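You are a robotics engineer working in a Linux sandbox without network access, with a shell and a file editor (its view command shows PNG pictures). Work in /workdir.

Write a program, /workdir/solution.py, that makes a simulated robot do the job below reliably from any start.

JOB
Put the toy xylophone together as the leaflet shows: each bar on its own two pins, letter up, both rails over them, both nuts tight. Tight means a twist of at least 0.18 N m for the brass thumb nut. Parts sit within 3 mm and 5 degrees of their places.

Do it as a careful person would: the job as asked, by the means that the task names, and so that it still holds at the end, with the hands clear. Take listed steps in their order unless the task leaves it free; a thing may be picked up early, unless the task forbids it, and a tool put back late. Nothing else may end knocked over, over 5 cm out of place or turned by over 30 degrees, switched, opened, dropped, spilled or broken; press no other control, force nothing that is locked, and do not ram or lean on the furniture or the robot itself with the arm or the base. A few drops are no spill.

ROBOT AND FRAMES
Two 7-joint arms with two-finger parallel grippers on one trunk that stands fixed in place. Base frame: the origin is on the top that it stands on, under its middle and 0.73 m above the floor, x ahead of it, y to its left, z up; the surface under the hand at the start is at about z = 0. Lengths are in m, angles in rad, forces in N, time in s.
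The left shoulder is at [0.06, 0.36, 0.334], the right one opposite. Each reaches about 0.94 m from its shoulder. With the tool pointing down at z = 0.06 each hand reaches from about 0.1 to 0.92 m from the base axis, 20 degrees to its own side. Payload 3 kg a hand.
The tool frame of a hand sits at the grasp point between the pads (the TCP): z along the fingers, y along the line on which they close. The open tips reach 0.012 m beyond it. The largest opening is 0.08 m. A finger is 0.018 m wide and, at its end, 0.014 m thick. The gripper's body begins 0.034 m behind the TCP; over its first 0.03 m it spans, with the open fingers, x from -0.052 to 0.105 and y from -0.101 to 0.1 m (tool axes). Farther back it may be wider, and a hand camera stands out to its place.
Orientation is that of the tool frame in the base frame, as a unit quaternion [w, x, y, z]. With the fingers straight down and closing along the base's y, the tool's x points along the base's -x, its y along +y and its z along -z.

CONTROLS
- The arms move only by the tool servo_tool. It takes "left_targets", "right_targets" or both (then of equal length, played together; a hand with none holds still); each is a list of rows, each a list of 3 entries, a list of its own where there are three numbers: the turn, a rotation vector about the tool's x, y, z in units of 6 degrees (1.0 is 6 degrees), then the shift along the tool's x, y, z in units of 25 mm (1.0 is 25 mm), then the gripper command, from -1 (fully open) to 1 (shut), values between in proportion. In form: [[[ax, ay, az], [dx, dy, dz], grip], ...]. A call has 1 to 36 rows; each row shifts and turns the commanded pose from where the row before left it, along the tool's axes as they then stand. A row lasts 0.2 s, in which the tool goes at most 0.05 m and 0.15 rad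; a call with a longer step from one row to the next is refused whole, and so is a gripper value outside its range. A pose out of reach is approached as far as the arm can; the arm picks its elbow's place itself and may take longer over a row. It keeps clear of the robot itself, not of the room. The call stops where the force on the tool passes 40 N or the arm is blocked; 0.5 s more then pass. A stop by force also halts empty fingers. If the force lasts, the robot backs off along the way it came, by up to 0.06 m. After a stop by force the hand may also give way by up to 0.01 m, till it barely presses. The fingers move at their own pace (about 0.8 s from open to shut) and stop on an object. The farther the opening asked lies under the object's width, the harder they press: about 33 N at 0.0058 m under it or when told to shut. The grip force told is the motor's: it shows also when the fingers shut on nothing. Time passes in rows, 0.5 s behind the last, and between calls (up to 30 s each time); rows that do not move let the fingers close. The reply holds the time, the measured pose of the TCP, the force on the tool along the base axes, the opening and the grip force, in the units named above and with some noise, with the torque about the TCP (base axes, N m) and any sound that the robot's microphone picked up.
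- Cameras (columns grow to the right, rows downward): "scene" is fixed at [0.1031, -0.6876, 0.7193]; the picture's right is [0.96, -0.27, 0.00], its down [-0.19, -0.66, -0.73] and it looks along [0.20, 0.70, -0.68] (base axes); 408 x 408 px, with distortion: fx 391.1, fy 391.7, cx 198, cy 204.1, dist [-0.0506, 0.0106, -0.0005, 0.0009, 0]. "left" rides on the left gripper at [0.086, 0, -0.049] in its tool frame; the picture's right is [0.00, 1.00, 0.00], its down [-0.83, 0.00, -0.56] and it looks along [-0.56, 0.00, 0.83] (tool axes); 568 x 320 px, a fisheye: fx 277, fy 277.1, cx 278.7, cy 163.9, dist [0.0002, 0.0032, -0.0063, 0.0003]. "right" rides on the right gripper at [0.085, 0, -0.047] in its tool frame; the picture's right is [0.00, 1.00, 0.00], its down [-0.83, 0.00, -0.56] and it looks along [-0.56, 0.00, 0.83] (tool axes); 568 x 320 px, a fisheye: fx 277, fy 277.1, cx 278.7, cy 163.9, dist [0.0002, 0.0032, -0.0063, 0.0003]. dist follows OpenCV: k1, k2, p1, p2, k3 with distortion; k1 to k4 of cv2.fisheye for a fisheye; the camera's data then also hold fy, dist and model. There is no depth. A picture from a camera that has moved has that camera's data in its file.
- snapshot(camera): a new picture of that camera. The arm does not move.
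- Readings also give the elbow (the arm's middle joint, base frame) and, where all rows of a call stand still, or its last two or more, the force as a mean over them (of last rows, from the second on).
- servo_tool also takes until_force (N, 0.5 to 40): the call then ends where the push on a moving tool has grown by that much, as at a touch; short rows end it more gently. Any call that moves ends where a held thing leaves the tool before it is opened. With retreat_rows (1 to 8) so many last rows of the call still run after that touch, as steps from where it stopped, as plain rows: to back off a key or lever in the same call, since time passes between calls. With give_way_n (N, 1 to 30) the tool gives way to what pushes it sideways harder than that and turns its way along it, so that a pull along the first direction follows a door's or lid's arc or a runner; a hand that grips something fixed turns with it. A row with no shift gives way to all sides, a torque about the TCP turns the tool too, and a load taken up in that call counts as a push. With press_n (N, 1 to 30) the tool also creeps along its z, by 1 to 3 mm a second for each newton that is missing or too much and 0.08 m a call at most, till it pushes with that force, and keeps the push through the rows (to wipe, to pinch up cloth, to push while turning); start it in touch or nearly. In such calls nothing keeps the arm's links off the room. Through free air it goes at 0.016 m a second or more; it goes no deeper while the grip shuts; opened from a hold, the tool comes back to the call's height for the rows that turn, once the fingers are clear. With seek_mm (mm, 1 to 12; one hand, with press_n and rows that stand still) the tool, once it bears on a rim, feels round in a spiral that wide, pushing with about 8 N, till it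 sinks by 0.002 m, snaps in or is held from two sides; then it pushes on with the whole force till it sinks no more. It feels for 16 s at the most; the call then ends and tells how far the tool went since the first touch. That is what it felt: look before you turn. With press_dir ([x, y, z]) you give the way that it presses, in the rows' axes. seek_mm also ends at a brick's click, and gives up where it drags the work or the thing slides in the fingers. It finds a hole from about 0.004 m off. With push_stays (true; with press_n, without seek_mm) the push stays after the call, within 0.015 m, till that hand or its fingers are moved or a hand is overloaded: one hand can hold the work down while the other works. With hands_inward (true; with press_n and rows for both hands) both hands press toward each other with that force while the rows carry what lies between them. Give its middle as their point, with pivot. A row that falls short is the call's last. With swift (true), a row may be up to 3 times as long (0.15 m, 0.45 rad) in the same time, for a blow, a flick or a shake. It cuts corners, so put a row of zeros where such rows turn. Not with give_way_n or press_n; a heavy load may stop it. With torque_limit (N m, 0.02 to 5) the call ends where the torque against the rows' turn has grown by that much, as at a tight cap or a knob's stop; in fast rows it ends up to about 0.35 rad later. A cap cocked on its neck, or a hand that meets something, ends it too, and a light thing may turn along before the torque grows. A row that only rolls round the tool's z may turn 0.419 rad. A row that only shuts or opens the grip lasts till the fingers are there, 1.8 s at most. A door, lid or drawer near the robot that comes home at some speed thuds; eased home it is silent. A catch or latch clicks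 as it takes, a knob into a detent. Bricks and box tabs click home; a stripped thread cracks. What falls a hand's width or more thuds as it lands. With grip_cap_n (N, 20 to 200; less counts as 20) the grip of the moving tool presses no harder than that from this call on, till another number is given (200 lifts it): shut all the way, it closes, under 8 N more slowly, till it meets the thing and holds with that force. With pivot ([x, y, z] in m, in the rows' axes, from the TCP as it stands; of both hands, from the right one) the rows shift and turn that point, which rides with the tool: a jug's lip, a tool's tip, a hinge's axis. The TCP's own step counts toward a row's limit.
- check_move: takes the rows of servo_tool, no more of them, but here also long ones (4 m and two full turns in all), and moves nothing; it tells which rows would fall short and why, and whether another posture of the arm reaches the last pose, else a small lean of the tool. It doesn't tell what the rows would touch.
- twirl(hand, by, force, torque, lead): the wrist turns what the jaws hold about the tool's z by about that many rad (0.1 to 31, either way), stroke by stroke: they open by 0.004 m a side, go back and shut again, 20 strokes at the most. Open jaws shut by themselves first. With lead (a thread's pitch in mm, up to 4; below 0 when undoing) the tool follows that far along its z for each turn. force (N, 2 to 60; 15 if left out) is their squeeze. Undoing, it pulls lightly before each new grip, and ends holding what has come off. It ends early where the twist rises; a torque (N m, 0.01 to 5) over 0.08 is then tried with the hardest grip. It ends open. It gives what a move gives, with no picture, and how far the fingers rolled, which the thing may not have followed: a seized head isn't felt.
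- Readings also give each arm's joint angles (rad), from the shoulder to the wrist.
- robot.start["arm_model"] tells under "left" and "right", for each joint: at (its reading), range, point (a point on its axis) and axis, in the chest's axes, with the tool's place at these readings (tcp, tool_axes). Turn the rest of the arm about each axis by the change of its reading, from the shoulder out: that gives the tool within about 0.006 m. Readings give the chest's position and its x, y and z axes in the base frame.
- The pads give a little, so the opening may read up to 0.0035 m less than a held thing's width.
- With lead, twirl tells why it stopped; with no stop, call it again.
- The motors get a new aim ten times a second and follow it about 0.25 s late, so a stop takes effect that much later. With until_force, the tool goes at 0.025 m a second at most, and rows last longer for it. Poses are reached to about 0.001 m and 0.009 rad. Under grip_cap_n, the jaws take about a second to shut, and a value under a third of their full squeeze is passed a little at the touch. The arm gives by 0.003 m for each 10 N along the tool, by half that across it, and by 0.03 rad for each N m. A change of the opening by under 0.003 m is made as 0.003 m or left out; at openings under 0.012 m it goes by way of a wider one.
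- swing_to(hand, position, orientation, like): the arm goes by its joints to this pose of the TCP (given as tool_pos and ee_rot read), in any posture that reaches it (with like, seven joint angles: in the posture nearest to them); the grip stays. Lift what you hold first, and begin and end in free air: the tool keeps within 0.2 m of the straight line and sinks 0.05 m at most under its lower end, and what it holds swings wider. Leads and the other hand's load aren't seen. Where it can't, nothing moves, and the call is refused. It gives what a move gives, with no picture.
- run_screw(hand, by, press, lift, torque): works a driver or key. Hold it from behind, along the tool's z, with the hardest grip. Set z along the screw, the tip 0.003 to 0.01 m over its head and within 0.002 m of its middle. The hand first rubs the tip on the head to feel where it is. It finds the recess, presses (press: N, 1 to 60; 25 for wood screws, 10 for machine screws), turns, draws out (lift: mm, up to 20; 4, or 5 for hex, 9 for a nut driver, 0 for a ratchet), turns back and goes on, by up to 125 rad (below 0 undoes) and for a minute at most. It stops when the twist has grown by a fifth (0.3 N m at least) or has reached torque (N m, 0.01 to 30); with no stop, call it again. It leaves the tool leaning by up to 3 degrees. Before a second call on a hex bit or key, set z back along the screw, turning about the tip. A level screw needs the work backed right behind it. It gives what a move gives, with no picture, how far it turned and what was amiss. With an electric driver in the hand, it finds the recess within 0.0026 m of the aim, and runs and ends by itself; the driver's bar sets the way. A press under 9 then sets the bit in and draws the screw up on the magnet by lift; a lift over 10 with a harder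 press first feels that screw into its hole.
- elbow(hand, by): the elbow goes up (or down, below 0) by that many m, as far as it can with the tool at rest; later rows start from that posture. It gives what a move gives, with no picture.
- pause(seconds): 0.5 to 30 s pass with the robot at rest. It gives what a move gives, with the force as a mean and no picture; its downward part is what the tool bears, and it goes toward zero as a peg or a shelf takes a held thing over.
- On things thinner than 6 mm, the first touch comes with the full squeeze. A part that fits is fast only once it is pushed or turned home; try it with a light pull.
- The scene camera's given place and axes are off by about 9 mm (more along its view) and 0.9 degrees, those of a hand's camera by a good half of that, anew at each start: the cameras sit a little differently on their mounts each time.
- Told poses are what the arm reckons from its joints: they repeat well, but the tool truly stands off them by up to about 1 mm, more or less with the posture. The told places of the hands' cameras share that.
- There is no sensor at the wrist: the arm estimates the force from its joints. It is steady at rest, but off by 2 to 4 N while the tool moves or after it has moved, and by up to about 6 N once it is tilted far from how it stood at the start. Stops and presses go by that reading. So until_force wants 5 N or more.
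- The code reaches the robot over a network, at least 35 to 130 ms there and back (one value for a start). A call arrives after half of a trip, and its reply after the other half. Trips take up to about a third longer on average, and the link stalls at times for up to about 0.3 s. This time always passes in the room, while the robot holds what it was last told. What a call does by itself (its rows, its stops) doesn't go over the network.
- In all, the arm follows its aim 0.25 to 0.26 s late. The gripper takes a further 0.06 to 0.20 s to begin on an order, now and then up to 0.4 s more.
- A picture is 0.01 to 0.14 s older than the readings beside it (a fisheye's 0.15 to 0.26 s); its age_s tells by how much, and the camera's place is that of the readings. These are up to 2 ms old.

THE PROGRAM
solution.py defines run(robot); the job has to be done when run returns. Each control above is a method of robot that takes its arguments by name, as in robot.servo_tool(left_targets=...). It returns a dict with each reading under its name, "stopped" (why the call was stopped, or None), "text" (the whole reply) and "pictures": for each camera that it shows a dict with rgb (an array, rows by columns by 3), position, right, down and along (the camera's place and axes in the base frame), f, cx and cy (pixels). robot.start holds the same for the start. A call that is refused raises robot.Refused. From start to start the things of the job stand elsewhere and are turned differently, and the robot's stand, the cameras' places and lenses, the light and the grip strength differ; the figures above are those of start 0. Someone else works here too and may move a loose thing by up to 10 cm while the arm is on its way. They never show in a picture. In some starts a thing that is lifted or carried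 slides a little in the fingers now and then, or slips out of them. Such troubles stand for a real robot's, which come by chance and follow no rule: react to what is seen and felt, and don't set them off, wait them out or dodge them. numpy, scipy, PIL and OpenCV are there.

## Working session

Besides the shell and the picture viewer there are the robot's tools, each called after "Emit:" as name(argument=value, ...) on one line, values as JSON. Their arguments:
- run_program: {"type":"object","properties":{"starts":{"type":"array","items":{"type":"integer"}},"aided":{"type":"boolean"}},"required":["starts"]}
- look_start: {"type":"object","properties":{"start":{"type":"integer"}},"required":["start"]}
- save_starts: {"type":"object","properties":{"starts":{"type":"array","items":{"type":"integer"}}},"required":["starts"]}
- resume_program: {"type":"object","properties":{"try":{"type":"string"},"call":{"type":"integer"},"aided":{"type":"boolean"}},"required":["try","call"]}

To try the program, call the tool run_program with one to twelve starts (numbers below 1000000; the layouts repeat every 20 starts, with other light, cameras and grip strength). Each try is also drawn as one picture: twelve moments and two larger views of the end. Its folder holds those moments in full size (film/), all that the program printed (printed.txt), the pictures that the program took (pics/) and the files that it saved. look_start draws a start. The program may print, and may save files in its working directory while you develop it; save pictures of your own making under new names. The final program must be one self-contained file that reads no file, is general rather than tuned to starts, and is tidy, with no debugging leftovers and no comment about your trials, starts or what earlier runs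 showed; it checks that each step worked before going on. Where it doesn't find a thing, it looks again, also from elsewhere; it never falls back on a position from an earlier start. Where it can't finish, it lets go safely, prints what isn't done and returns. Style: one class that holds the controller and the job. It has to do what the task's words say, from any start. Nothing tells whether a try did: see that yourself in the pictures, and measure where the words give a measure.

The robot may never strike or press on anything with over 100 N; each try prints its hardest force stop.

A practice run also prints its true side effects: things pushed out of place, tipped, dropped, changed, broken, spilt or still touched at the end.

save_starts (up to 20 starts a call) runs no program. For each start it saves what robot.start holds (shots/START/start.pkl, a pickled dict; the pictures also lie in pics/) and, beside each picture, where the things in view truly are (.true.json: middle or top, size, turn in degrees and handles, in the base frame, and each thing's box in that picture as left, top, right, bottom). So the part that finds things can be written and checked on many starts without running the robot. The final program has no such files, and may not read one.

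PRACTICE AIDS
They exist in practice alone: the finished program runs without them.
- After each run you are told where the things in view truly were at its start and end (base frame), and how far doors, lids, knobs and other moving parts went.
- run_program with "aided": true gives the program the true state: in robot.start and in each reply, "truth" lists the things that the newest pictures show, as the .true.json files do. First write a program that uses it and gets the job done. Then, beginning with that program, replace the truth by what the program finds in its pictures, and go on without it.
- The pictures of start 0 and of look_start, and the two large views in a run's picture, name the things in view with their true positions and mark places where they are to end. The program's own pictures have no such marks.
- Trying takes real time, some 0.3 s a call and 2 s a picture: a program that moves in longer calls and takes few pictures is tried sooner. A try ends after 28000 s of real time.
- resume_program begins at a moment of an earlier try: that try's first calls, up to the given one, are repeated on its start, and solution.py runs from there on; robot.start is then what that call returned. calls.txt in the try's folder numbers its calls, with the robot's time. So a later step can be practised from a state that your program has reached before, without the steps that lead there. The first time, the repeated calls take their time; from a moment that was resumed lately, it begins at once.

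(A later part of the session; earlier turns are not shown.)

```bash
cd /workdir/dev && cat wrap.py m3.py mk.sh
```

```text
# ---- dev harness
import pickle as _pk, functools as _ft, traceback as _tb, time as _tm
np.set_printoptions(precision=1,suppress=True,linewidth=220)
_out=None
def log(*a):
    global _out
    if _out is None: _out=open('out.txt','w')
    print(*a,file=_out,flush=True)
def _p(T): return None if T is None else f'{T[:3,3]*1000} r{turn_of(T)/DEG}'
class _Tap:
    def __init__(s,r): s._r=r
    def __getattr__(s,k): return getattr(s._r,k)
    def snapshot(s,**a):
        r=s._r.snapshot(**a)
        t=r.get('truth'); t=t.get('things',t) if isinstance(t,dict) else t
        if t: log('      TRUTH',[(x['name'].split()[-1],x['centre'],x['tilt'],x['yaw']) for x in t if 'nut' in x['name'] or 'frame' in x['name']])
        return r
class Dev(Xylophone):
    def __init__(s,robot):
        super().__init__(_Tap(robot)); s.views=[]; s.fits=[]; s.n=0; s.depth=0; s.truth={}
    def call(s,control,**a):
        s.n+=1
        try: ok=super().call(control,**a)
        except Exception as e: control=='swing_to' or log('  '*s.depth,'REFUSED',control,str(e)[:200]); raise
        if not ok: log('  '*s.depth,'STOP',control,s.now['stopped'][:110])
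        for k in list(s.now):
            if not k.startswith(('left_','right_','chest','pictures','text','arm_model','truth','time')) and k!='stopped' and k.startswith('stopped in'): s.now.pop(k)
            elif not k.startswith(('left_','right_','chest','pictures','text','arm_model','truth','time')) and k!='stopped': log('  '*s.depth,'NOTE',k,s.now.pop(k))
        return ok
    def snap(s,hand,aim=None):
        v=super().snap(hand,aim); s.n+=1; v.id=len(s.views); v.n=s.n; v.opening=s.now[hand+'_opening']; v.q=s.posture(hand); s.views.append(v); return v
    def fit(s,subject,views,slack,reaches,calibrate=False):
        before=subject.pose; part=s.load[views[0].hand]
        rec=dict(name=subject.name,before=before,views=[v.id for v in views],slack=slack,reaches=reaches,mount=dict(s.mount),frame=s.frame.pose,solids=list(s.frame.solids),load=part and (part.name,part.in_hand))
        a=super().fit(subject,views,slack,reaches,calibrate); rec.update(after=subject.pose,support=a); s.fits.append(rec)
        if calibrate or a>0.55 or reaches[0]>8: log('  '*s.depth,f'fit#{len(s.fits)-1} v{views[0].id}',subject.name,f'{a:.2f}',_p(subject.pose),'d',_p(inverse(before)@subject.pose), ('mount '+_p(s.mount[views[0].hand])) if calibrate else '')
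        return a
    def slide(s,hand,goal,step=0.02,**feel):
        ok=super().slide(hand,goal,step,**feel); t=s.tool(hand)
        log('  '*s.depth,'slide',ok,goal[:3,3]*1000,'err',(t[:3,3]-goal[:3,3])*1000,np.round(turn_of(t@inverse(goal))/DEG,2).tolist(),'F',s.now[hand+'_wrist_force'],'op',s.now[hand+'_opening'],'q',s.posture(hand))
        return ok
    def travel(s,hand,goals,depth=0.0,dislike=None):
        n=s.n; t=_tm.process_time(); i=super().travel(hand,goals,depth,dislike)
        log('  '*s.depth,'travel',hand,i,s.tool(hand)[:3,3]*1000,'q',s.posture(hand),'risk',s.risk(hand,s.posture(hand)[None])[0],'calls',s.n-n,f'cpu {_tm.process_time()-t:.1f}')
        return i
    def swing(s,hand,q,splits=2):
        q0=s.posture(hand); path=np.linspace(q0,q,21); T,P,A=forward(s.arms[hand],path); tl=np.degrees(np.arccos(np.clip(-T[:,2,2],-1,1))); line=np.linspace(T[0,:3,3],T[-1,:3,3],21)
        ok=super().swing(hand,q,splits); err=np.abs(s.posture(hand)-q).max()
        if not ok or err>0.25 or getattr(s,'verbose',0):
            if splits==2: log('  '*s.depth,'swing',int(ok),f'tilt {tl[0]:.0f} {tl.max():.0f} {tl[-1]:.0f} rot {np.linalg.norm(turn_of(inverse(T[0])@T[-1]))/DEG:.0f} z {T[0,2,3]:.2f} {T[:,2,3].min():.2f} {T[-1,2,3]:.2f} dev {np.linalg.norm(T[:,:3,3]-line,axis=1).max():.2f}',q0,q-q0,T[-1,:3,3]*1000,f'err {err:.2f}')
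        return ok
    def save(s):
        _pk.dump(dict(views=s.views,fits=s.fits,start=s.robot.start,mount=s.mount),open('log.pkl','wb'))
def _traced(name):
    f=getattr(Xylophone,name)
    def g(s,*a,**k):
        log('  '*s.depth+f'>{name}',*[getattr(x,'name',x if isinstance(x,str) else '') for x in a],f't={s.now["time"]} n={s.n}'); s.depth+=1
        try: r=f(s,*a,**k)
        finally: s.depth-=1
        if r is None or isinstance(r,(bool,str,np.bool_)): log('  '*s.depth+f'<{name}',r)
        return r
    setattr(Dev,name,g)
for _n in 'locate calibrate survey pick place line_up check_seat put_on measure set_down screw_on turn_over inspect'.split():
    if hasattr(Xylophone,_n): _traced(_n)
def run(robot):
    job=Dev(robot)
    try: main(job)
    except Exception: log(_tb.format_exc()); print(_tb.format_exc()[-150:])
    finally: job.save()
    print('done:',[p.name.split()[0] for p in job.bars+job.rails+job.nuts if p.done],'t',job.now['time'],'calls',job.n,'pics',len(job.views),'cpu',round(_tm.process_time()))
import glob as _glob
def resumed(robot,run):
    D=_pk.load(open(_glob.glob(f'/workdir/runs/{run}*/log.pkl')[0],'rb'))
    st={**D['start'],**{k:v for k,v in robot.start.items() if k!='pictures'}}
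    class W:
        start=D['start']; Refused=robot.Refused
        def __getattr__(s,k): return getattr(robot,k)
    job=Dev(W()); job.now=st; job.mount=D['mount']; job.D=D
    return job
def tw(job,hand,**a):
    job.call('twirl',hand=hand,**a); log('TWIRL',a,job.tool(hand)[:3,3]*1000,job.now['time'],job.now[hand+'_opening'],job.now[hand+'_wrist_force'],job.now[hand+'_wrist_torque'],job.posture(hand))
def main(job):
    job.set_up(); log('leaflet',_p(job.leaflet.pose))
    for parts in (job.bars, job.rails):
        job.survey(parts)
        for part in parts:
            job.put_on(part)
    job.survey(job.nuts)
    for n in job.nuts:
        if n.pose is None: job.locate(n)
        else: job.refind(n)
        log('NUT',_p(n.pose),tilt_of(n.pose)/DEG)
        for k in range(5):
            hand=job.pick(n)
            if hand and not job.held_squarely(n):
                job.set_down(job.turn_over(hand) if n.in_hand[2,2]>0.96 else hand); job.refind(n); log('NUT',_p(n.pose),tilt_of(n.pose)/DEG)
            elif hand: break
        goal=job.line_up(hand,n); log('MARK',job.n)
        job.slide(hand,raised(goal,(n.entry-1)*MM),step=0.001,until_force=6); log('above seat',(job.tool(hand)[2,3]-goal[2,3])*1000,'entry',n.entry)
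        job.call('servo_tool',**{hand+'_targets':[[[0,0,0],[0,0,0],1.0]]*5},press_n=8,seek_mm=3); log('above seat',(job.tool(hand)[:3,3]-goal[:3,3])*1000,job.now['time'])
        job.snap(hand)
        if job.tool(hand)[2,3]-goal[2,3]>0.010: return
        job.load[hand]=None; n.pose=job.tool(hand)@n.in_hand
        for k in range(6):
            tw(job,hand,by=12.6,lead=1.0,torque=0.25); stop=job.now['stopped']
            job.jaws[hand]=1-job.now[hand+'_opening']/0.04
            v=job.snap(hand); job.follow_frame(v); job.follow(n,v)
            if stop: break
            t=job.tool(hand); g=(pose(n.pose[:3,3])@top_grip(n))[:3,3]; job.slide(hand,pose(g,Z*(yaw_of(t)+np.pi))@DOWNWARD,step=0.002)
        job.rise(hand); job.snap(hand); n.done=True
        job.frame.solids+=placed(n.solids[:2],n.seat,trust=0.25)
#!/bin/bash
# usage: mk.sh main_file   (dev build)
cd /workdir/dev; cat src/[a-d]_*.py wrap.py $1 > ../solution.py; python3 -m py_compile ../solution.py
```

```bash
cd /workdir/dev && cat src/c_job.py
```

```text
    # ------------------------------------------------------------ finding

    def spot(self, subject, view):
        """Searches the view for the subject and takes its rough pose from there; gives the support."""
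        best = Record(support=0.0, pose=subject.pose)
        for guess in self.search(subject, view):
            subject.pose = guess.pose
            if subject.kind == "nut":
                support = 2 * guess.score
            else:
                support = self.fit(subject, [view], (8, 8, 10, 1, 1, 3), (8, 6, 4, 3, 2))
            if support > best.support:
                best = Record(support=support, pose=subject.pose)
            if support > 0.75:
                break
        subject.pose = best.pose
        return best.support

    def hand_for(self, place):
        """The hand that is to go there, with the other one out of its way."""
        busy = [hand for hand in SIDES if self.load[hand]]
        hand = busy[0] if busy else "left" if place[1] > 0 else "right"
        self.park(self.other(hand))
        return hand

    def measure(self, part):
        """Finds from three sides how a part lies, in whatever attitude; False if it isn't about there."""
        spot, views = np.array([*part.pose[:2, 3], 0.025]), []
        hand, height = self.hand_for(spot), 0.14 + 0.7 * part.solids[0].half[0]
        for yaw in (90, 0, -90, 180):
            view = len(views) < 3 and self.look(hand, spot, height, (yaw - 25, yaw + 25), lean=0)
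            views += [view] if view else []
        cloud = self.hull(part, views)
        if len(cloud) < 50:
            return False
        best = Record(support=0.0, pose=part.pose)
        for guess in attitudes(part, cloud):
            part.pose = guess
            support = self.fit(part, views, (6, 6, 6, 20, 20, 3), (12, 9, 7, 5, 4, 3, 2))
            if support > best.support:
                best = Record(support=support, pose=part.pose)
        part.pose = best.pose
        if part.kind == "bar":
            self.read_letter(part, views)
        return best.support > (0.65 if part.kind == "nut" else 0.5)

    def locate(self, subject):
        """Looks for the subject where it was last seen and then all over the table."""
        spots = [np.array([x, y, 0.02]) for x, y in LOOKOUTS]
        if subject.pose is not None:
            last = np.array([*subject.pose[:2, 3], 0.02])
            spots = [last] + sorted(spots, key=lambda spot: np.linalg.norm(spot - last))
        for yaws, spot in product(((0, 180), (90, -90)), spots):
            view = self.look(self.hand_for(spot), spot, 0.32, yaws)
            support = self.spot(subject, view) if view else 0
            if support > 0.55 if subject is self.frame else support > 0.2 and self.measure(subject):
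                return
        raise Unfinished(f"the {subject.name} is nowhere to be seen")

    def refind(self, part):
        if not self.measure(part):
            self.locate(part)

    def calibrate(self, hand):
        """Finds how the hand's camera sits on its mount, from views of the frame from all round."""
        self.park(self.other(hand))
        for _ in range(3):
            views, frame = [], level(self.frame.pose, 0)
            for yaw, along, lean in ((0, 0.05, 25), (90, -0.05, 8), (180, 0.05, 8), (-90, -0.05, 25)):
                spot = carry(frame, np.array([along, 0, 0.03]))
                views.append(self.look(hand, spot, 0.19, (yaw - 15, yaw + 15), lean * DEG))
            views, self.frame.pose, self.mount[hand] = [view for view in views if view], frame, np.eye(4)
            if len(views) > 2 and self.fit(self.frame, views, (8, 8, 0.1, 0.03, 0.03, 3),
                                           (18, 15, 12, 10, 7, 5, 4, 3, 3), calibrate=True) > 0.6:
                return
            self.mount[hand] = np.eye(4)
            self.locate(self.frame)
        raise Unfinished(f"the {hand} camera's pictures don't agree with the frame")

    def survey(self, parts):
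        """Looks over both sides of the table for the parts; those of one name go one to a side."""
        for side in (1, -1):
            spot = np.array([0.35, side * 0.3, 0.02])
            view, names = self.look(self.hand_for(spot), spot, 0.36, (0, 180)), set()
            for part in parts:
                if view and part.pose is None and part.name not in names:
                    if self.spot(part, view) > 0.6:
                        names.add(part.name)
                    else:
                        part.pose = None

    def find_leaflet(self):
        spot = np.array([0.44, 0.02, 0.0])
        view = self.look(self.hand_for(spot), spot, 0.33, (0,))
        guesses = self.search(self.leaflet, view) if view else []
        self.leaflet.pose = next((guess.pose for guess in guesses if guess.pose[0, 3] > 0.4), None)

    def follow_frame(self, view):
        """Measures the frame in the view; False if it isn't about where it was."""
        before = self.frame.pose = level(self.frame.pose, 0)
        if self.fit(self.frame, [view], (3, 3, 1, 0.3, 0.3, 1), (12, 8, 5, 3, 3)) > 0.5:
            return True
        self.frame.pose = before
        return False

    def follow(self, part, view, slack=(5, 5, 3, 2, 2, 3)):
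        """Measures a part in the view; False if it isn't about where it was."""
        before = part.pose
        if self.fit(part, [view], slack, (16, 12, 8, 5, 3, 3)) > 0.5:
            return True
        part.pose = before
        return False

    def follow_load(self, hand, view):
        """Measures how the hand holds its load."""
        part = self.load[hand]
        part.pose = view.tool @ part.in_hand
        if not self.follow(part, view, (5, 1.5, 2, 1, 4, 1)):
            return False
        part.in_hand = inverse(view.tool) @ part.pose
        return True

    # ------------------------------------------------------------ taking and setting down

    def obstruction(self, tool, opening, part):
        """How many points of the hand would meet the table or the toy on the way down to this pose."""
        tips, body = (carry(tool, points) for points in hand_points(opening))
        entries = ray_entries(tool[:3, 3] + 20 * Z, np.vstack([tips, body - 4 * MM * Z]), self.others(part))
        return np.sum(entries.min(0) < 1) + np.sum(tips[:, 2] < 1 * MM) + np.sum(body[:, 2] < 12 * MM)

    def grips(self, part):
        """Ways to take the part as it lies, best first: the tool's pose in its axes and its width there."""
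        up, half, tilt = part.pose[2, :3], part.solids[0].half, tilt_of(part.pose)
        if part.kind != "nut":
            quarters = int(np.round(np.arctan2(-up[1], up[2]) / (np.pi / 2)))
            across, high = half[[2, 1]] if quarters % 2 else half[[1, 2]]
            side = pose(turn=X * quarters * np.pi / 2) @ pose([0.022 * (part.kind == "rail"), 0, high - half[2]])
            ways = [(side @ top_grip(part, along), 2 * across, abs(along) / 0.02)
                    for along in np.array([0, 0.15, -0.15, 0.3, -0.3, 0.5, -0.5, 0.75, -0.75]) * half[0]]
        else:
            high_side, head = np.arctan2(up[1], up[0]), pose(3 * MM * Z)
            if abs(up[2]) > 0.96:
                slants = [(side, np.pi * (up[2] < 0)) for side in np.arange(0, 180, 45) * DEG]
            else:
                slants = [(high_side, tilt - lean) for lean in np.arange(-10, 41, 5) * DEG]
            ways = [(pose(turn=Z * side) @ head @ pose(turn=Y * slant) @ inverse(head) @ top_grip(part),
                     2 * half[0], slant) for side, slant in slants]
            if abs(up[2]) < 0.2:
                by_its_ends = pose(turn=Z * high_side) @ pose(turn=Y * np.pi / 2) @ pose(turn=Z * np.pi / 2)
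                ways.append((by_its_ends @ inverse(head) @ top_grip(part), 18 * MM, 2.5))
        grips = [Record(pose=grip @ turn, width=width, dislike=dislike)
                 for grip, width, dislike in ways for turn in (AS_IT_IS, HALF_TURN)]
        for grip in grips:
            grip.dislike += 0.5 * self.obstruction(part.pose @ grip.pose, grip.width + 12 * MM, part)
        return sorted(grips, key=lambda grip: grip.dislike)

    def pick(self, part):
        """Takes a part from above by its sides; gives the hand that holds it, or None."""
        hand, grips = self.hand_for(part.pose[:3, 3]), self.grips(part)
        for count in (8 if part.kind == "nut" else 2, len(grips)):
            depth = HOVER - (part.pose @ grips[0].pose)[2, 3]
            index = self.travel(hand, [raised(part.pose @ grip.pose, depth) for grip in grips[:count]], depth,
                                [grip.dislike for grip in grips])
            if index is not None:
                break
        else:
            raise Unfinished(f"the {part.name} is out of reach")
        self.set_jaws(hand, grips[index].width + 14 * MM)
        for gap in (0.035, 0.0):
            view = self.snap(hand)
            if not self.follow(part, view):
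                self.locate(part)
                return None
            if tilt_of(part.pose) < (8 if part.kind == "nut" else 4) * DEG:
                part.pose = pose(part.pose[:3, 3], Z * yaw_of(part.pose))
            goal = part.pose @ grips[index].pose
            self.slide(hand, raised(goal, gap), **({"step": 0.012} if gap else GENTLY))
            if np.linalg.norm(self.tool(hand)[:3, 3] - raised(goal, gap)[:3, 3]) > 3 * MM:
                self.rise(hand)
                return None
        if part.kind == "bar" and abs(part.pose[2, 2]) > 0.7:
            self.read_letter(part, [view])
        self.load[hand], part.in_hand, part.width = part, inverse(goal) @ part.pose, grips[index].width
        self.set_jaws(hand, 0)
        if self.holds(hand):
            self.rise(hand)
        if self.holds(hand):
            return hand
        self.let_go(hand)
        return None

    def let_go(self, hand):
        part, self.load[hand] = self.load[hand], None
        part.pose = self.tool(hand) @ part.in_hand
        self.set_jaws(hand, part.width + 7 * MM)
        self.rise(hand)

    def clearings(self, hand, part):
        """Level poses on the barest patches of the mat near the frame with room for the part, best first."""
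        room = [solid("box", "mat", [0, 0, 0], [2 * part.solids[0].half[0] / MM + 30, 70, 0])]
        spot = np.array([0.33, SIDES[hand] * 0.06, 0.0])
        view, found = self.look(hand, spot, 0.3, (0, 180)), []
        points, shown = self.map_of(thing("mat", "mat", room, {"mat"}, 0), view or self.snap(hand))
        for yaw in np.arange(0, 180, 30) * DEG:
            bare = cv2.filter2D(shown, -1, footprint(room, yaw).clip(0), borderType=cv2.BORDER_CONSTANT)
            bare = ndimage.gaussian_filter(bare, 6) + bare - 0.5 * np.linalg.norm(points - spot, axis=-1)
            for _ in range(3):
                at = np.unravel_index(bare.argmax(), bare.shape)
                found.append(Record(score=bare[at], pose=pose(points[at], Z * yaw)))
                bare[np.linalg.norm(points - points[at], axis=-1) < 0.05] = -1
        return [place.pose for place in sorted(found, key=lambda place: -place.score)]

    def set_down(self, hand):
        """Sets the load on a bare patch of the mat, as near to upright as the hand can turn it there."""
        part, ways = self.load[hand], []
        lean = np.cross(part.in_hand[:3, 2], -Z)
        lean = unit(lean) * np.arccos(np.clip(-part.in_hand[2, 2], -1, 1))
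        for (rank, place), turn, share in product(enumerate(self.clearings(hand, part)), (AS_IT_IS, HALF_TURN),
                                                  np.linspace(1, 0, int(np.linalg.norm(lean) / (3 * DEG)) + 1)):
            lying = turn @ DOWNWARD @ pose(turn=share * lean) @ pose(turn=turn_of(part.in_hand))
            goal = raised(place @ lying, -lowest_point(placed(part.solids[:2], lying))) @ inverse(part.in_hand)
            blocked = self.obstruction(goal, part.width + 8 * MM, part)
            ways.append(Record(goal=goal, dislike=0.03 * rank + 3 * (1 - share) * np.linalg.norm(lean) + blocked))
        ways = sorted(ways, key=lambda way: way.dislike)[:8]
        depth = HOVER - ways[0].goal[2, 3]
        index = self.travel(hand, [raised(way.goal, depth) for way in ways], depth, [way.dislike for way in ways])
        if index is not None and self.slide(hand, raised(ways[index].goal, 0.015), step=0.012):
            self.slide(hand, raised(ways[index].goal, -1 * MM), step=0.002, until_force=6)
        elif self.holds(hand):
            raise Unfinished(f"there is no room to set the {part.name} down")
        self.let_go(hand)

    def turn_over(self, giver):
        """Passes the upside-down load to the other hand, which takes it by its top; gives the holder."""
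        part, taker = self.load[giver], self.other(giver)
        offer = pose([0.34, 0, 0.2], X * SIDES[giver] * np.pi / 2) @ pose(turn=Z * SIDES[giver] * np.pi / 2)
        if self.travel(giver, [offer]) is None or not self.follow_load(giver, self.snap(giver)):
            return giver
        if part.kind == "nut":
            quarter = yaw_of(inverse(part.in_hand)) + np.pi / 2
            grips = [pose(turn=Z * quarter) @ top_grip(part)]
        else:
            held_at = inverse(part.in_hand)[0, 3]
            grips = [top_grip(part, held_at - np.copysign(0.026, held_at))]
        goals = [part.pose @ grips[0] @ turn for turn in (AS_IT_IS, HALF_TURN)]
        self.set_jaws(taker, part.width + 14 * MM)
        back = pose(-0.14 * Z)
        index = self.travel(taker, [goal @ back for goal in goals])
        if index is None or not self.holds(giver):
            return giver
        goal = goals[index]
        if self.slide(taker, goal @ pose(-0.03 * Z)) and self.slide(taker, goal, **GENTLY):
            self.set_jaws(taker, 0)
            if -5 * MM < self.now[taker + "_opening"] - part.width < 3 * MM:
                self.load[giver], self.load[taker], part.in_hand = None, part, inverse(goal) @ part.pose
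                giver, taker = taker, giver
        self.set_jaws(taker, part.width + 14 * MM)
        self.slide(taker, self.tool(taker) @ back)
        self.park(taker)
        return giver

    # ------------------------------------------------------------ bars and rails

    @staticmethod
    def held_squarely(part):
        """Whether the part can go on its pins as it is held."""
        off_middle = abs(part.in_hand[0, 3]) / part.solids[0].half[0]
        return tilt_of(DOWNWARD @ part.in_hand) < (4 if part.kind == "nut" else 12) * DEG and off_middle < 0.35

    def line_up(self, hand, part):
        """Brings the load just over its pins; gives the tool's pose that would seat it, or None."""
        turns = {"bar": (0,), "rail": (0, 180), "nut": range(0, 360, 60)}[part.kind]
        seats = [part.seat @ pose(turn=Z * turn * DEG) for turn in turns]
        goals = [level(self.frame.pose, 0) @ seat @ inverse(part.in_hand) for seat in seats]
        depth = HOVER - goals[0][2, 3]
        index = self.travel(hand, [raised(goal, depth) for goal in goals], depth)
        if index is None:
            return None
        for gap in (15, 6, 2.5):
            view = self.snap(hand)
            if not self.holds(hand) or not self.follow_load(hand, view):
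                return None
            if not self.follow_frame(view):
                self.locate(self.frame)
                return None
            goal = self.frame.pose @ seats[index] @ inverse(part.in_hand)
            if not self.slide(hand, raised(goal, (part.entry + gap) * MM), step=0.008):
                return None
        return goal

    def place(self, hand, part):
        """Threads a bar or rail on its pins and lets go of it there."""
        for _ in range(6):
            goal = self.line_up(hand, part)
            if not self.holds(hand):
                break
            if goal is not None:
                short = BITE + 1.5 * MM if part.kind == "bar" else 1 * MM
                self.slide(hand, raised(goal, short), step=0.002, until_force=7)
                if self.tool(hand)[2, 3] - goal[2, 3] < short + 3 * MM:
                    break
            self.rise(hand)
        else:
            raise Unfinished(f"the {part.name} won't go on its pins")
        self.let_go(hand)

    def is_seated(self, part):
        """Whether the part was last seen in its place on the frame."""
        off = inverse(self.frame.pose @ part.seat) @ part.pose
        askew = tilt_of(off) if part.kind == "nut" else min(angle_of(off), angle_of(off @ HALF_TURN))
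        return np.abs(off[:3, 3]).max() < 2.5 * MM and askew < 4 * DEG

    def check_seat(self, hand, part):
        """Looks where the part has ended up after the hand has let go of it."""
        view = self.snap(hand)
        if not self.follow_frame(view):
            self.locate(self.frame)
        last, part.pose = part.pose, self.frame.pose @ part.seat
        if not (self.follow(part, view) and self.is_seated(part)):
            part.pose = last
            self.refind(part)

    def put_on(self, part):
        if part.pose is None:
            self.locate(part)
        for _ in range(10):
            hand = self.pick(part)
            if hand and not self.held_squarely(part):
                self.set_down(self.turn_over(hand) if part.in_hand[2, 2] > 0.96 else hand)
                self.refind(part)
            elif hand:
                self.place(hand, part)
                self.check_seat(hand, part)
            if self.is_seated(part):
                lying = level(inverse(self.frame.pose) @ part.pose, part.seat[2, 3])
                self.frame.solids += placed(part.solids[:1], lying, trust=0.25)
                self.frame.looks |= part.looks
                part.done = True
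                return
        raise Unfinished(f"the {part.name} won't stay on its pins")

    def set_up(self):
        self.locate(self.frame)
        for hand in SIDES:
            self.calibrate(hand)
        self.find_leaflet()
```

Emit:
run_program(starts=[5,8,15,11], aided=true)

```text
start 5: the program ran to its end; ended at 1132 s after 576 calls; force stops 0; side effects: none; picture: runs/013_start5/film.png
truly, at the start (base frame, m): xylophone frame middle [0.296, 0.012, 0.035], turned -94.0 degrees; blue tone bar middle [0.292, 0.225, 0.021], turned -90.0 degrees; red tone bar middle [0.292, 0.275, 0.021], turned -90.0 degrees; pink tone bar middle [0.292, 0.325, 0.021], turned -90.0 degrees; yellow tone bar middle [0.292, 0.375, 0.021], turned -90.0 degrees; keeper rail middle [0.35, 0.425, 0.021], turned 0.0 degrees; green tone bar middle [0.293, -0.204, 0.021], turned -90.0 degrees; purple tone bar middle [0.293, -0.254, 0.021], turned -90.0 degrees; orange tone bar middle [0.293, -0.304, 0.021], turned -90.0 degrees; teal tone bar middle [0.293, -0.354, 0.021], turned -90.0 degrees; keeper rail middle [0.35, -0.404, 0.021], turned 0.0 degrees; brass thumb nut middle [0.5, 0.326, 0.011], turned 80.0 degrees; brass thumb nut middle [0.409, -0.346, 0.017], turned -140.0 degrees; xylophone leaflet middle [0.602, 0.01, 0.133], turned -90.0 degrees; pale parts board middle [0.345, -0.304, 0.01], turned -90.0 degrees; window handle middle [0.779, 0.107, 0.644], turned to 0.0 degrees (shut 0.0, open 90.0)
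truly, at the end (base frame, m): xylophone frame middle [0.29, 0.003, 0.035], turned -100.0 degrees; blue tone bar middle [0.282, -0.049, 0.036], turned -100.0 degrees; red tone bar middle [0.31, 0.122, 0.036], turned -100.0 degrees; pink tone bar middle [0.271, -0.114, 0.036], turned -100.0 degrees; yellow tone bar middle [0.299, 0.056, 0.036], turned -100.0 degrees; keeper rail middle [0.257, 0.01, 0.052], turned -97.0 degrees; green tone bar middle [0.294, 0.024, 0.036], turned -100.0 degrees; purple tone bar middle [0.276, -0.081, 0.036], turned -100.0 degrees; orange tone bar middle [0.305, 0.089, 0.036], turned -100.0 degrees; teal tone bar middle [0.287, -0.016, 0.036], turned -100.0 degrees; keeper rail middle [0.325, -0.003, 0.052], turned 77.0 degrees; brass thumb nut middle [0.256, 0.009, 0.066], turned -110.0 degrees; brass thumb nut middle [0.325, -0.003, 0.066], turned -85.0 degrees; xylophone leaflet middle [0.604, 0.008, 0.133], turned -89.0 degrees; pale parts board middle [0.345, -0.304, 0.01], turned -90.0 degrees; dark parts board middle [0.345, 0.325, 0.01], turned -90.0 degrees
truly, parts that move: window handle turns from 0 (shut) to 90 (open) degrees: 0 at the start, 0 to 0 on the way, 0 at the end
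done: ['red', 'orange', 'yellow', 'green', 'teal', 'blue', 'purple', 'pink', 'keeper', 'keeper', 'thumb', 'thumb'] t 1131.5 calls 576 pics 110 cpu 85

start 8: the program ran to its end; ended at 1071 s after 653 calls; force stops 1, the hardest at 40 N; side effects: xylo nut2 is still touched; picture: runs/013_start8/film.png
truly, at the start (base frame, m): xylophone frame middle [0.275, 0.002, 0.035], turned -93.0 degrees; blue tone bar middle [0.292, 0.225, 0.021], turned -90.0 degrees; red tone bar middle [0.292, 0.275, 0.021], turned -90.0 degrees; pink tone bar middle [0.292, 0.325, 0.021], turned -90.0 degrees; yellow tone bar middle [0.292, 0.375, 0.021], turned -90.0 degrees; keeper rail middle [0.35, 0.425, 0.021], turned 0.0 degrees; green tone bar middle [0.293, -0.222, 0.021], turned -91.0 degrees; purple tone bar middle [0.291, -0.272, 0.021], turned -91.0 degrees; orange tone bar middle [0.29, -0.322, 0.021], turned -91.0 degrees; teal tone bar middle [0.289, -0.372, 0.021], turned -91.0 degrees; keeper rail middle [0.345, -0.423, 0.021], turned -1.0 degrees; brass thumb nut middle [0.479, 0.311, 0.017], turned -45.0 degrees; brass thumb nut middle [0.504, -0.244, 0.011], turned 160.0 degrees; xylophone leaflet middle [0.604, 0.001, 0.133], turned -90.0 degrees; pale parts board middle [0.343, -0.323, 0.01], turned -91.0 degrees
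truly, at the end (base frame, m): xylophone frame middle [0.239, -0.015, 0.035], turned 131.0 degrees; blue tone bar middle [0.204, 0.025, 0.036], turned 131.0 degrees; red tone bar middle [0.318, -0.105, 0.036], turned 131.0 degrees; pink tone bar middle [0.16, 0.074, 0.036], turned 132.0 degrees; yellow tone bar middle [0.274, -0.056, 0.036], turned 131.0 degrees; keeper rail middle [0.265, 0.009, 0.052], turned 135.0 degrees; green tone bar middle [0.252, -0.031, 0.036], turned 132.0 degrees; purple tone bar middle [0.182, 0.049, 0.036], turned 131.0 degrees; orange tone bar middle [0.296, -0.08, 0.036], turned 131.0 degrees; teal tone bar middle [0.225, 0.0, 0.036], turned 131.0 degrees; keeper rail middle [0.213, -0.038, 0.053], turned 128.0 degrees; brass thumb nut middle [0.265, 0.008, 0.066], turned 97.0 degrees; brass thumb nut middle [0.281, -0.001, 0.254], turned -70.0 degrees; xylophone leaflet middle [0.604, 0.001, 0.133], turned -90.0 degrees; pale parts board middle [0.345, -0.326, 0.01], turned -92.0 degrees; dark parts board middle [0.345, 0.325, 0.01], turned -90.0 degrees
~~~^~~~~~~~
ValueError: matmul: Input operand 1 does not have enough dimensions (has 0, gufunc core with signature (n?,k),(k,m?)->(n?,m?) requires 1)

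done: ['red', 'orange', 'yellow', 'green', 'teal', 'blue', 'purple', 'pink', 'keeper', 'keeper', 'thumb'] t 1071.2 calls 653 pics 115 cpu 111

start 15: the program ran to its end; ended at 888 s after 632 calls; force stops 0; side effects: none; picture: runs/013_start15/film.png
truly, at the start (base frame, m): xylophone frame middle [0.325, 0.026, 0.035], turned 8.0 degrees; blue tone bar middle [0.293, 0.225, 0.021], turned -90.0 degrees; red tone bar middle [0.292, 0.275, 0.021], turned -90.0 degrees; pink tone bar middle [0.292, 0.325, 0.021], turned -90.0 degrees; yellow tone bar middle [0.292, 0.375, 0.021], turned -90.0 degrees; keeper rail middle [0.35, 0.425, 0.021], turned 0.0 degrees; green tone bar middle [0.282, -0.204, 0.021], turned -89.0 degrees; purple tone bar middle [0.283, -0.254, 0.021], turned -89.0 degrees; orange tone bar middle [0.284, -0.304, 0.021], turned -89.0 degrees; teal tone bar middle [0.284, -0.354, 0.021], turned -89.0 degrees; keeper rail middle [0.342, -0.403, 0.021], turned 1.0 degrees; brass thumb nut middle [0.474, 0.182, 0.013], turned -4.0 degrees; brass thumb nut middle [0.405, -0.188, 0.017], turned -100.0 degrees; xylophone leaflet middle [0.611, 0.034, 0.133], turned -89.0 degrees; pale parts board middle [0.336, -0.303, 0.01], turned -89.0 degrees
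truly, at the end (base frame, m): xylophone frame middle [0.325, 0.025, 0.035], turned 8.0 degrees; blue tone bar middle [0.378, 0.033, 0.036], turned 8.0 degrees; red tone bar middle [0.207, 0.009, 0.036], turned 8.0 degrees; pink tone bar middle [0.444, 0.042, 0.036], turned 8.0 degrees; yellow tone bar middle [0.272, 0.017, 0.036], turned 8.0 degrees; keeper rail middle [0.331, -0.009, 0.053], turned 11.0 degrees; green tone bar middle [0.305, 0.023, 0.036], turned 8.0 degrees; purple tone bar middle [0.411, 0.038, 0.036], turned 8.0 degrees; orange tone bar middle [0.239, 0.014, 0.036], turned 8.0 degrees; teal tone bar middle [0.346, 0.028, 0.036], turned 8.0 degrees; keeper rail middle [0.32, 0.06, 0.053], turned 5.0 degrees; brass thumb nut middle [0.384, 0.143, 0.013], turned -60.0 degrees; brass thumb nut middle [0.405, -0.188, 0.017], turned -100.0 degrees; dark parts board middle [0.345, 0.325, 0.01], turned -90.0 degrees; xylophone leaflet middle [0.611, 0.034, 0.133], turned -89.0 degrees; pale parts board middle [0.336, -0.303, 0.01], turned -89.0 degrees
~~~^~~~~~~~
ValueError: matmul: Input operand 1 does not have enough dimensions (has 0, gufunc core with signature (n?,k),(k,m?)->(n?,m?) requires 1)

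done: ['red', 'orange', 'yellow', 'green', 'teal', 'blue', 'purple', 'pink', 'keeper', 'keeper'] t 887.6 calls 632 pics 109 cpu 126

start 11: the program ran to its end; ended at 547 s after 420 calls; force stops 0; side effects: xylo pink is still touched; picture: runs/013_start11/film.png
truly, at the start (base frame, m): xylophone frame middle [0.224, -0.041, 0.035], turned 180.0 degrees; blue tone bar middle [0.293, 0.225, 0.021], turned -90.0 degrees; red tone bar middle [0.293, 0.275, 0.021], turned -90.0 degrees; pink tone bar middle [0.293, 0.325, 0.021], turned -90.0 degrees; yellow tone bar middle [0.293, 0.375, 0.021], turned -90.0 degrees; keeper rail middle [0.35, 0.425, 0.021], turned 0.0 degrees; green tone bar middle [0.287, -0.19, 0.021], turned -93.0 degrees; purple tone bar middle [0.285, -0.239, 0.021], turned -93.0 degrees; orange tone bar middle [0.282, -0.289, 0.021], turned -93.0 degrees; teal tone bar middle [0.279, -0.339, 0.021], turned -93.0 degrees; keeper rail middle [0.334, -0.392, 0.021], turned -3.0 degrees; brass thumb nut middle [0.468, 0.261, 0.017], turned -152.0 degrees; brass thumb nut middle [0.423, -0.195, 0.017], turned 121.0 degrees; xylophone leaflet middle [0.608, 0.008, 0.133], turned -91.0 degrees; pale parts board middle [0.334, -0.292, 0.01], turned -93.0 degrees; window sash middle [0.852, -0.043, 0.685], turned to 0.0 degrees (shut 0.0, open 80.0)
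truly, at the end (base frame, m): xylophone frame middle [0.224, -0.041, 0.035], turned 180.0 degrees; blue tone bar middle [0.17, -0.041, 0.036], turned 180.0 degrees; red tone bar middle [0.344, -0.041, 0.036], turned 179.0 degrees; pink tone bar middle [0.104, -0.041, 0.105], turned 180.0 degrees; yellow tone bar middle [0.278, -0.041, 0.036], turned -180.0 degrees; keeper rail middle [0.35, 0.425, 0.021], turned 0.0 degrees; green tone bar middle [0.245, -0.041, 0.036], turned 180.0 degrees; purple tone bar middle [0.138, -0.041, 0.036], turned 180.0 degrees; orange tone bar middle [0.311, -0.042, 0.036], turned 180.0 degrees; teal tone bar middle [0.204, -0.041, 0.036], turned -180.0 degrees; keeper rail middle [0.334, -0.392, 0.021], turned -3.0 degrees; brass thumb nut middle [0.468, 0.261, 0.017], turned -152.0 degrees; brass thumb nut middle [0.423, -0.195, 0.017], turned 121.0 degrees; pale parts board middle [0.334, -0.292, 0.01], turned -93.0 degrees
truly, parts that move: window sash turns from 0 (shut) to 80 (open) degrees: 0 at the start, 0 to 0 on the way, 0 at the end
ution.py", line 1116, in place
    raise Unfinished(f"the {part.name} won't go on its pins")
<run_path>.Unfinished: the pink bar won't go on its pins

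done: ['red', 'orange', 'yellow', 'green', 'teal', 'blue', 'purple'] t 547.0 calls 420 pics 74 cpu 43
```

```bash
cd /workdir/runs && awk '/NUT/{f=1} f' 013_start5/out.txt | cut -c1-260 | grep -v "fit#" | head -150
```

```text
NUT [500.5 325.9  10.5] r[ -9.   42.8 -21.2] 43.426479275543485
>pick thumb nut t=552.5 n=438
   NOTE head pan, tilt [-0.077, 1.147]
   travel left 0 [502.9 326.2 114.8] q [-0.1  0.1  0.2  2.6 -0.   0.4 -3. ] risk [0.1] calls 1 cpu 1.7
   NOTE left joints allow a turn about the tool's z of [0.698, -5.236]
   NOTE head pan, tilt [-0.077, 1.147]
   NOTE head pan, tilt [-0.077, 1.147]
      TRUTH [('frame', [0.296, 0.012, 0.035], 0, -94.0), ('nut', [0.5, 0.326, 0.011], 44, 80.0), ('nut', [0.409, -0.346, 0.017], 0, -140.0)]
   NOTE left joints allow a turn about the tool's z of [1.396, -5.934]
   NOTE head pan, tilt [-0.077, 1.147]
   slide True [502.5 325.8  55.5] err [-0.5  0.2 -0.3] [-0.13, 0.13, 0.32] F [0.0, -0.9, -0.5] op 0.0391 q [-0.   0.3  0.1  2.6 -0.1  0.3 -3. ]
   NOTE head pan, tilt [-0.077, 1.147]
      TRUTH [('frame', [0.296, 0.012, 0.035], 0, -94.0), ('nut', [0.5, 0.326, 0.011], 44, 80.0), ('nut', [0.409, -0.346, 0.017], 0, -140.0)]
   NOTE left joints allow a turn about the tool's z of [1.396, -5.934]
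   NOTE head pan, tilt [-0.077, 1.147]
   slide True [503.1 325.4  20.7] err [ 0.  -0.3 -0.4] [0.2, 0.02, -0.29] F [-1.2, -0.2, 0.7] op 0.0391 q [ 0.   0.4  0.   2.5 -0.1  0.2 -2.9]
   NOTE left joints allow a turn about the tool's z of [1.396, -5.934]
   NOTE head pan, tilt [-0.077, 1.147]
   NOTE left joints allow a turn about the tool's z of [0.698, -5.236]
   NOTE head pan, tilt [-0.077, 1.147]
   slide True [503.1 325.  115. ] err [-0.5  0.4 -0.5] [-0.0, -0.0, -0.0] F [-1.7, 0.2, -1.3] op 0.0246 q [-0.   0.1  0.1  2.6 -0.1  0.4 -3. ]
<pick left
>set_down left t=571.2 n=448
   NOTE head pan, tilt [-0.077, 1.147]
   NOTE head pan, tilt [-0.077, 1.147]
   NOTE head pan, tilt [-0.077, 1.147]
   NOTE head pan, tilt [-0.077, 1.147]
   travel left 0 [342.2  60.9 224.7] q [ 0.5 -0.1  0.2  2.5  0.3  1.1  0.5] risk [0.] calls 4 cpu 0.8
   NOTE head pan, tilt [-0.077, 1.147]
      TRUTH [('frame', [0.296, 0.012, 0.035], 0, -94.0), ('nut', [0.342, 0.061, 0.214], 23, -105.0), ('nut', [0.409, -0.346, 0.017], 0, -140.0)]
   NOTE head pan, tilt [-0.077, 1.147]
   NOTE head pan, tilt [-0.077, 1.147]
   travel left 0 [416.9   0.3 115.2] q [0.5 0.5 0.1 2.  0.3 1.2 0.5] risk [0.2] calls 2 cpu 2.0
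   NOTE left joints allow a turn about the tool's z of [4.887, -1.92]
   NOTE head pan, tilt [-0.077, 1.147]
   slide True [416.7  -0.   33.6] err [-0.1 -1.1  0. ] [-0.25, -0.24, 0.33] F [-1.8, 1.0, -0.5] op 0.0246 q [0.5 0.7 0.1 1.9 0.3 1.1 0.4]
   NOTE left joints allow a turn about the tool's z of [4.887, -1.92]
   NOTE head pan, tilt [-0.077, 1.147]
   slide True [416.7  -0.   17.6] err [0.6 0.2 1.6] [-0.11, 0.34, -0.33] F [-2.9, 0.5, 4.2] op 0.0246 q [0.5 0.7 0.1 1.9 0.3 1.1 0.4]
   NOTE left joints allow a turn about the tool's z of [4.887, -1.92]
   NOTE head pan, tilt [-0.077, 1.147]
   NOTE left joints allow a turn about the tool's z of [5.061, -1.745]
   NOTE head pan, tilt [-0.077, 1.147]
   slide True [417.4   0.3 115. ] err [-1.3  0.1 -2. ] [0.07, -0.11, -0.15] F [-1.0, -4.5, -3.3] op 0.0326 q [0.5 0.5 0.2 2.  0.3 1.2 0.5]
<set_down None
>measure thumb nut t=596.7 n=460
   NOTE head pan, tilt [-0.077, 1.147]
   NOTE head pan, tilt [-0.077, 1.147]
   NOTE head pan, tilt [-0.077, 1.147]
   travel left 0 [413.3   1.8 124.4] q [ 2.   0.6 -1.2  2.3  0.9  0.8  1.3] risk [0.] calls 3 cpu 0.4
   NOTE head pan, tilt [-0.077, 1.147]
      TRUTH [('frame', [0.296, 0.012, 0.035], 0, -94.0), ('nut', [0.415, 0.0, 0.009], 0, -106.0), ('nut', [0.409, -0.346, 0.017], 0, -140.0)]
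   NOTE head pan, tilt [-0.077, 1.147]
   travel left 1 [413.7   1.5 124.1] q [ 2.   0.6 -1.2  2.3  0.9  0.8  0.6] risk [0.] calls 1 cpu 0.4
   NOTE head pan, tilt [-0.077, 1.147]
      TRUTH [('frame', [0.296, 0.012, 0.035], 0, -94.0), ('nut', [0.415, 0.0, 0.009], 0, -106.0), ('nut', [0.409, -0.346, 0.017], 0, -140.0)]
   NOTE head pan, tilt [-0.077, 1.147]
   travel left 1 [413.2  -0.2 124.3] q [ 2.   0.6 -1.2  2.3  0.9  0.8 -1. ] risk [0.] calls 1 cpu 0.4
   NOTE head pan, tilt [-0.077, 1.147]
      TRUTH [('frame', [0.296, 0.012, 0.035], 0, -94.0), ('nut', [0.415, 0.0, 0.009], 0, -106.0), ('nut', [0.409, -0.346, 0.017], 0, -140.0)]
<measure True
NUT [415.6  -0.5   8.7] r[ 0.2  0.5 -0. ] 0.561222179229207
>pick thumb nut t=610.3 n=471
   NOTE head pan, tilt [-0.077, 1.147]
   NOTE head pan, tilt [-0.077, 1.147]
   NOTE head pan, tilt [-0.077, 1.147]
   NOTE head pan, tilt [-0.077, 1.147]
   NOTE head pan, tilt [-0.077, 1.147]
   NOTE head pan, tilt [-0.077, 1.147]
   travel right 0 [415.4  -0.2 114.7] q [ 0.6  0.3  0.2  2.4 -0.1  0.5 -2.3] risk [0.] calls 2 cpu 1.9
   NOTE right joints allow a turn about the tool's z of [5.061, -1.92]
   NOTE head pan, tilt [-0.077, 1.147]
   NOTE head pan, tilt [-0.077, 1.147]
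      TRUTH [('frame', [0.296, 0.012, 0.035], 0, -94.0), ('nut', [0.415, 0.0, 0.009], 0, -106.0), ('nut', [0.409, -0.346, 0.017], 0, -140.0)]
   NOTE right joints allow a turn about the tool's z of [5.061, -2.094]
   NOTE head pan, tilt [-0.077, 1.147]
   slide True [415.2  -0.4  54.5] err [ 0.7 -0.7  0.5] [0.11, -0.0, 0.0] F [-0.9, -1.6, -2.1] op 0.0391 q [ 0.6  0.4  0.1  2.4 -0.1  0.4 -2.3]
   NOTE head pan, tilt [-0.077, 1.147]
      TRUTH [('frame', [0.296, 0.012, 0.035], 0, -94.0), ('nut', [0.415, 0.0, 0.009], 0, -106.0)]
   NOTE right joints allow a turn about the tool's z of [5.236, -2.094]
   NOTE head pan, tilt [-0.077, 1.147]
   slide True [415.3  -0.4  20. ] err [-0.1 -0.   0. ] [0.11, -0.0, 0.0] F [-1.3, 1.0, -1.0] op 0.0391 q [ 0.7  0.5  0.1  2.3 -0.2  0.3 -2.2]
   NOTE right joints allow a turn about the tool's z of [5.236, -2.094]
   NOTE head pan, tilt [-0.077, 1.147]
   NOTE right joints allow a turn about the tool's z of [5.061, -1.92]
   NOTE head pan, tilt [-0.077, 1.147]
   slide True [415.1  -0.5 115. ] err [-0.2  0.1  0.4] [0.0, 0.0, 0.0] F [-1.3, -1.1, -2.9] op 0.0246 q [ 0.6  0.3  0.2  2.4 -0.1  0.5 -2.3]
<pick right
>line_up right thumb nut t=638.4 n=486
   NOTE head pan, tilt [-0.077, 1.147]
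   NOTE head pan, tilt [-0.077, 1.147]
   NOTE head pan, tilt [-0.077, 1.147]
   NOTE head pan, tilt [-0.077, 1.147]
   NOTE head pan, tilt [-0.077, 1.147]
   travel right 2 [260.8  15.7 114.8] q [-0.5  0.9  1.4  2.5 -1.3  1.  -1.7] risk [0.2] calls 5 cpu 1.9
   NOTE head pan, tilt [-0.077, 1.147]
      TRUTH [('frame', [0.296, 0.012, 0.035], 0, -94.0), ('nut', [0.261, 0.016, 0.104], 0, -79.0), ('nut', [0.409, -0.346, 0.017], 0, -140.0)]
   NOTE right joints allow a turn about the tool's z of [4.363, -1.92]
   NOTE head pan, tilt [-0.077, 1.147]
   slide True [260.9  14.5 103.6] err [0.9 0.  0.8] [0.14, -0.15, 0.05] F [-1.6, -0.5, -0.9] op 0.0246 q [-0.5  0.9  1.4  2.5 -1.3  1.  -1.7]
   NOTE head pan, tilt [-0.077, 1.147]
      TRUTH [('frame', [0.296, 0.012, 0.035], 0, -94.0), ('nut', [0.262, 0.015, 0.094], 0, -79.0), ('nut', [0.409, -0.346, 0.017], 0, -140.0)]
   NOTE right joints allow a turn about the tool's z of [4.363, -1.92]
   NOTE head pan, tilt [-0.077, 1.147]
   slide True [261.   14.3  94.5] err [-0.4  0.4 -0.9] [-0.39, -0.18, 0.05] F [-1.1, -0.6, -2.8] op 0.0246 q [-0.4  0.9  1.4  2.5 -1.3  1.  -1.7]
   NOTE head pan, tilt [-0.077, 1.147]
      TRUTH [('frame', [0.296, 0.012, 0.035], 0, -94.0), ('nut', [0.26, 0.014, 0.083], 1, -79.0), ('nut', [0.409, -0.346, 0.017], 0, -140.0)]
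   NOTE right joints allow a turn about the tool's z of [4.363, -1.92]
   NOTE head pan, tilt [-0.077, 1.147]
   slide True [260.8  14.1  91. ] err [-0.2  0.5  0.2] [0.14, 0.18, 0.06] F [-0.1, -0.6, -2.6] op 0.0246 q [-0.4  1.   1.4  2.5 -1.3  1.  -1.7]
MARK 500
 STOP servo_tool stopped in row 4 (right hand): the force on the tool changed by as much as was asked; the commanded pose now l
 NOTE right joints allow a turn about the tool's z of [4.363, -1.92]
 NOTE head pan, tilt [-0.077, 1.147]
 slide False [260.8  14.1  87.5] err [-0.3 -0.6  1.4] [0.14, 0.18, 0.06] F [-0.3, -0.4, -1.9] op 0.0246 q [-0.4  1.   1.3  2.5 -1.3  0.9 -1.7]
above seat 12.894372406230815 entry 12.5
 STOP servo_tool stopped in row 5 (right hand): it sank and bears again, or is held from two sides; the commanded pose is now t
 NOTE right joints allow a turn about the tool's z of [4.363, -1.92]
 NOTE the right tool went since the first touch [0.0008, 0.0004, -0.006]
 NOTE head pan, tilt [-0.077, 1.147]
above seat [0.7 0.1 7. ] 658.6
 NOTE head pan, tilt [-0.077, 1.147]
      TRUTH [('frame', [0.296, 0.012, 0.035], 0, -94.0), ('nut', [0.261, 0.014, 0.072], 0, -80.0)]
 NOTE head pan, tilt [-0.077, 1.147]
 NOTE fingers rolled 12.601
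 NOTE strokes 5
TWIRL {'by': 12.6, 'lead': 1.0, 'torque': 0.25} [259.7  14.9  80.8] 701.3 0.0389 [0.0, 0.1, -2.9] [0.04, -0.03, -0.06] [ 0.4  0.3  0.6  2.6 -0.4  0.3  1. ]
 NOTE head pan, tilt [-0.077, 1.147]
      TRUTH [('frame', [0.294, 0.012, 0.035], 0, -95.0), ('nut', [0.26, 0.015, 0.07], 0, -82.0)]
 NOTE right joints allow a turn about the tool's z of [1.222, -5.061]
 NOTE head pan, tilt [-0.077, 1.147]
 slide True [259.3  15.2  81.3] err [ 0.5 -0.2 -0.5] [-0.07, 0.34, -0.0] F [-0.8, 0.0, -3.6] op 0.0389 q [ 0.4  0.3  0.6  2.6 -0.4  0.4  1. ]
 NOTE head pan, tilt [-0.077, 1.147]
 NOTE fingers rolled 12.601
 NOTE strokes 5
TWIRL {'by': 12.6, 'lead': 1.0, 'torque': 0.25} [259.1  13.   78.7] 753.7 0.0389 [-0.6, -1.2, -1.9] [0.02, 0.17, 0.12] [ 0.6  0.2  0.4  2.6 -0.3  0.3  0.9]
 NOTE head pan, tilt [-0.077, 1.147]
      TRUTH [('frame', [0.293, 0.011, 0.035], 0, -95.0), ('nut', [0.259, 0.013, 0.068], 0, -84.0)]
 NOTE right joints allow a turn about the tool's z of [1.396, -5.236]
 NOTE head pan, tilt [-0.077, 1.147]
 slide True [258.1  13.2  79.5] err [0.2 0.2 0.3] [-0.25, 0.07, -0.0] F [0.9, -0.8, -2.6] op 0.0389 q [ 0.6  0.2  0.4  2.6 -0.3  0.3  0.9]
 NOTE head pan, tilt [-0.077, 1.147]
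 NOTE fingers rolled 12.601
 NOTE strokes 5
TWIRL {'by': 12.6, 'lead': 1.0, 'torque': 0.25} [258.4  13.   76.7] 806.7 0.0388 [-0.9, -1.1, -2.1] [0.05, -0.01, 0.05] [ 0.7  0.2  0.3  2.6 -0.2  0.3  0.9]
 NOTE head pan, tilt [-0.077, 1.147]
      TRUTH [('frame', [0.293, 0.01, 0.035], 0, -94.0), ('nut', [0.258, 0.013, 0.066], 0, -86.0)]
 NOTE right joints allow a turn about the tool's z of [2.094, -5.236]
 NOTE head pan, tilt [-0.077, 1.147]
 slide True [257.2  12.7  77.8] err [0.2 0.4 0.1] [-0.06, -0.36, -0.0] F [-0.2, 0.0, -2.1] op 0.0388 q [ 0.7  0.2  0.3  2.6 -0.2  0.3  0.9]
```

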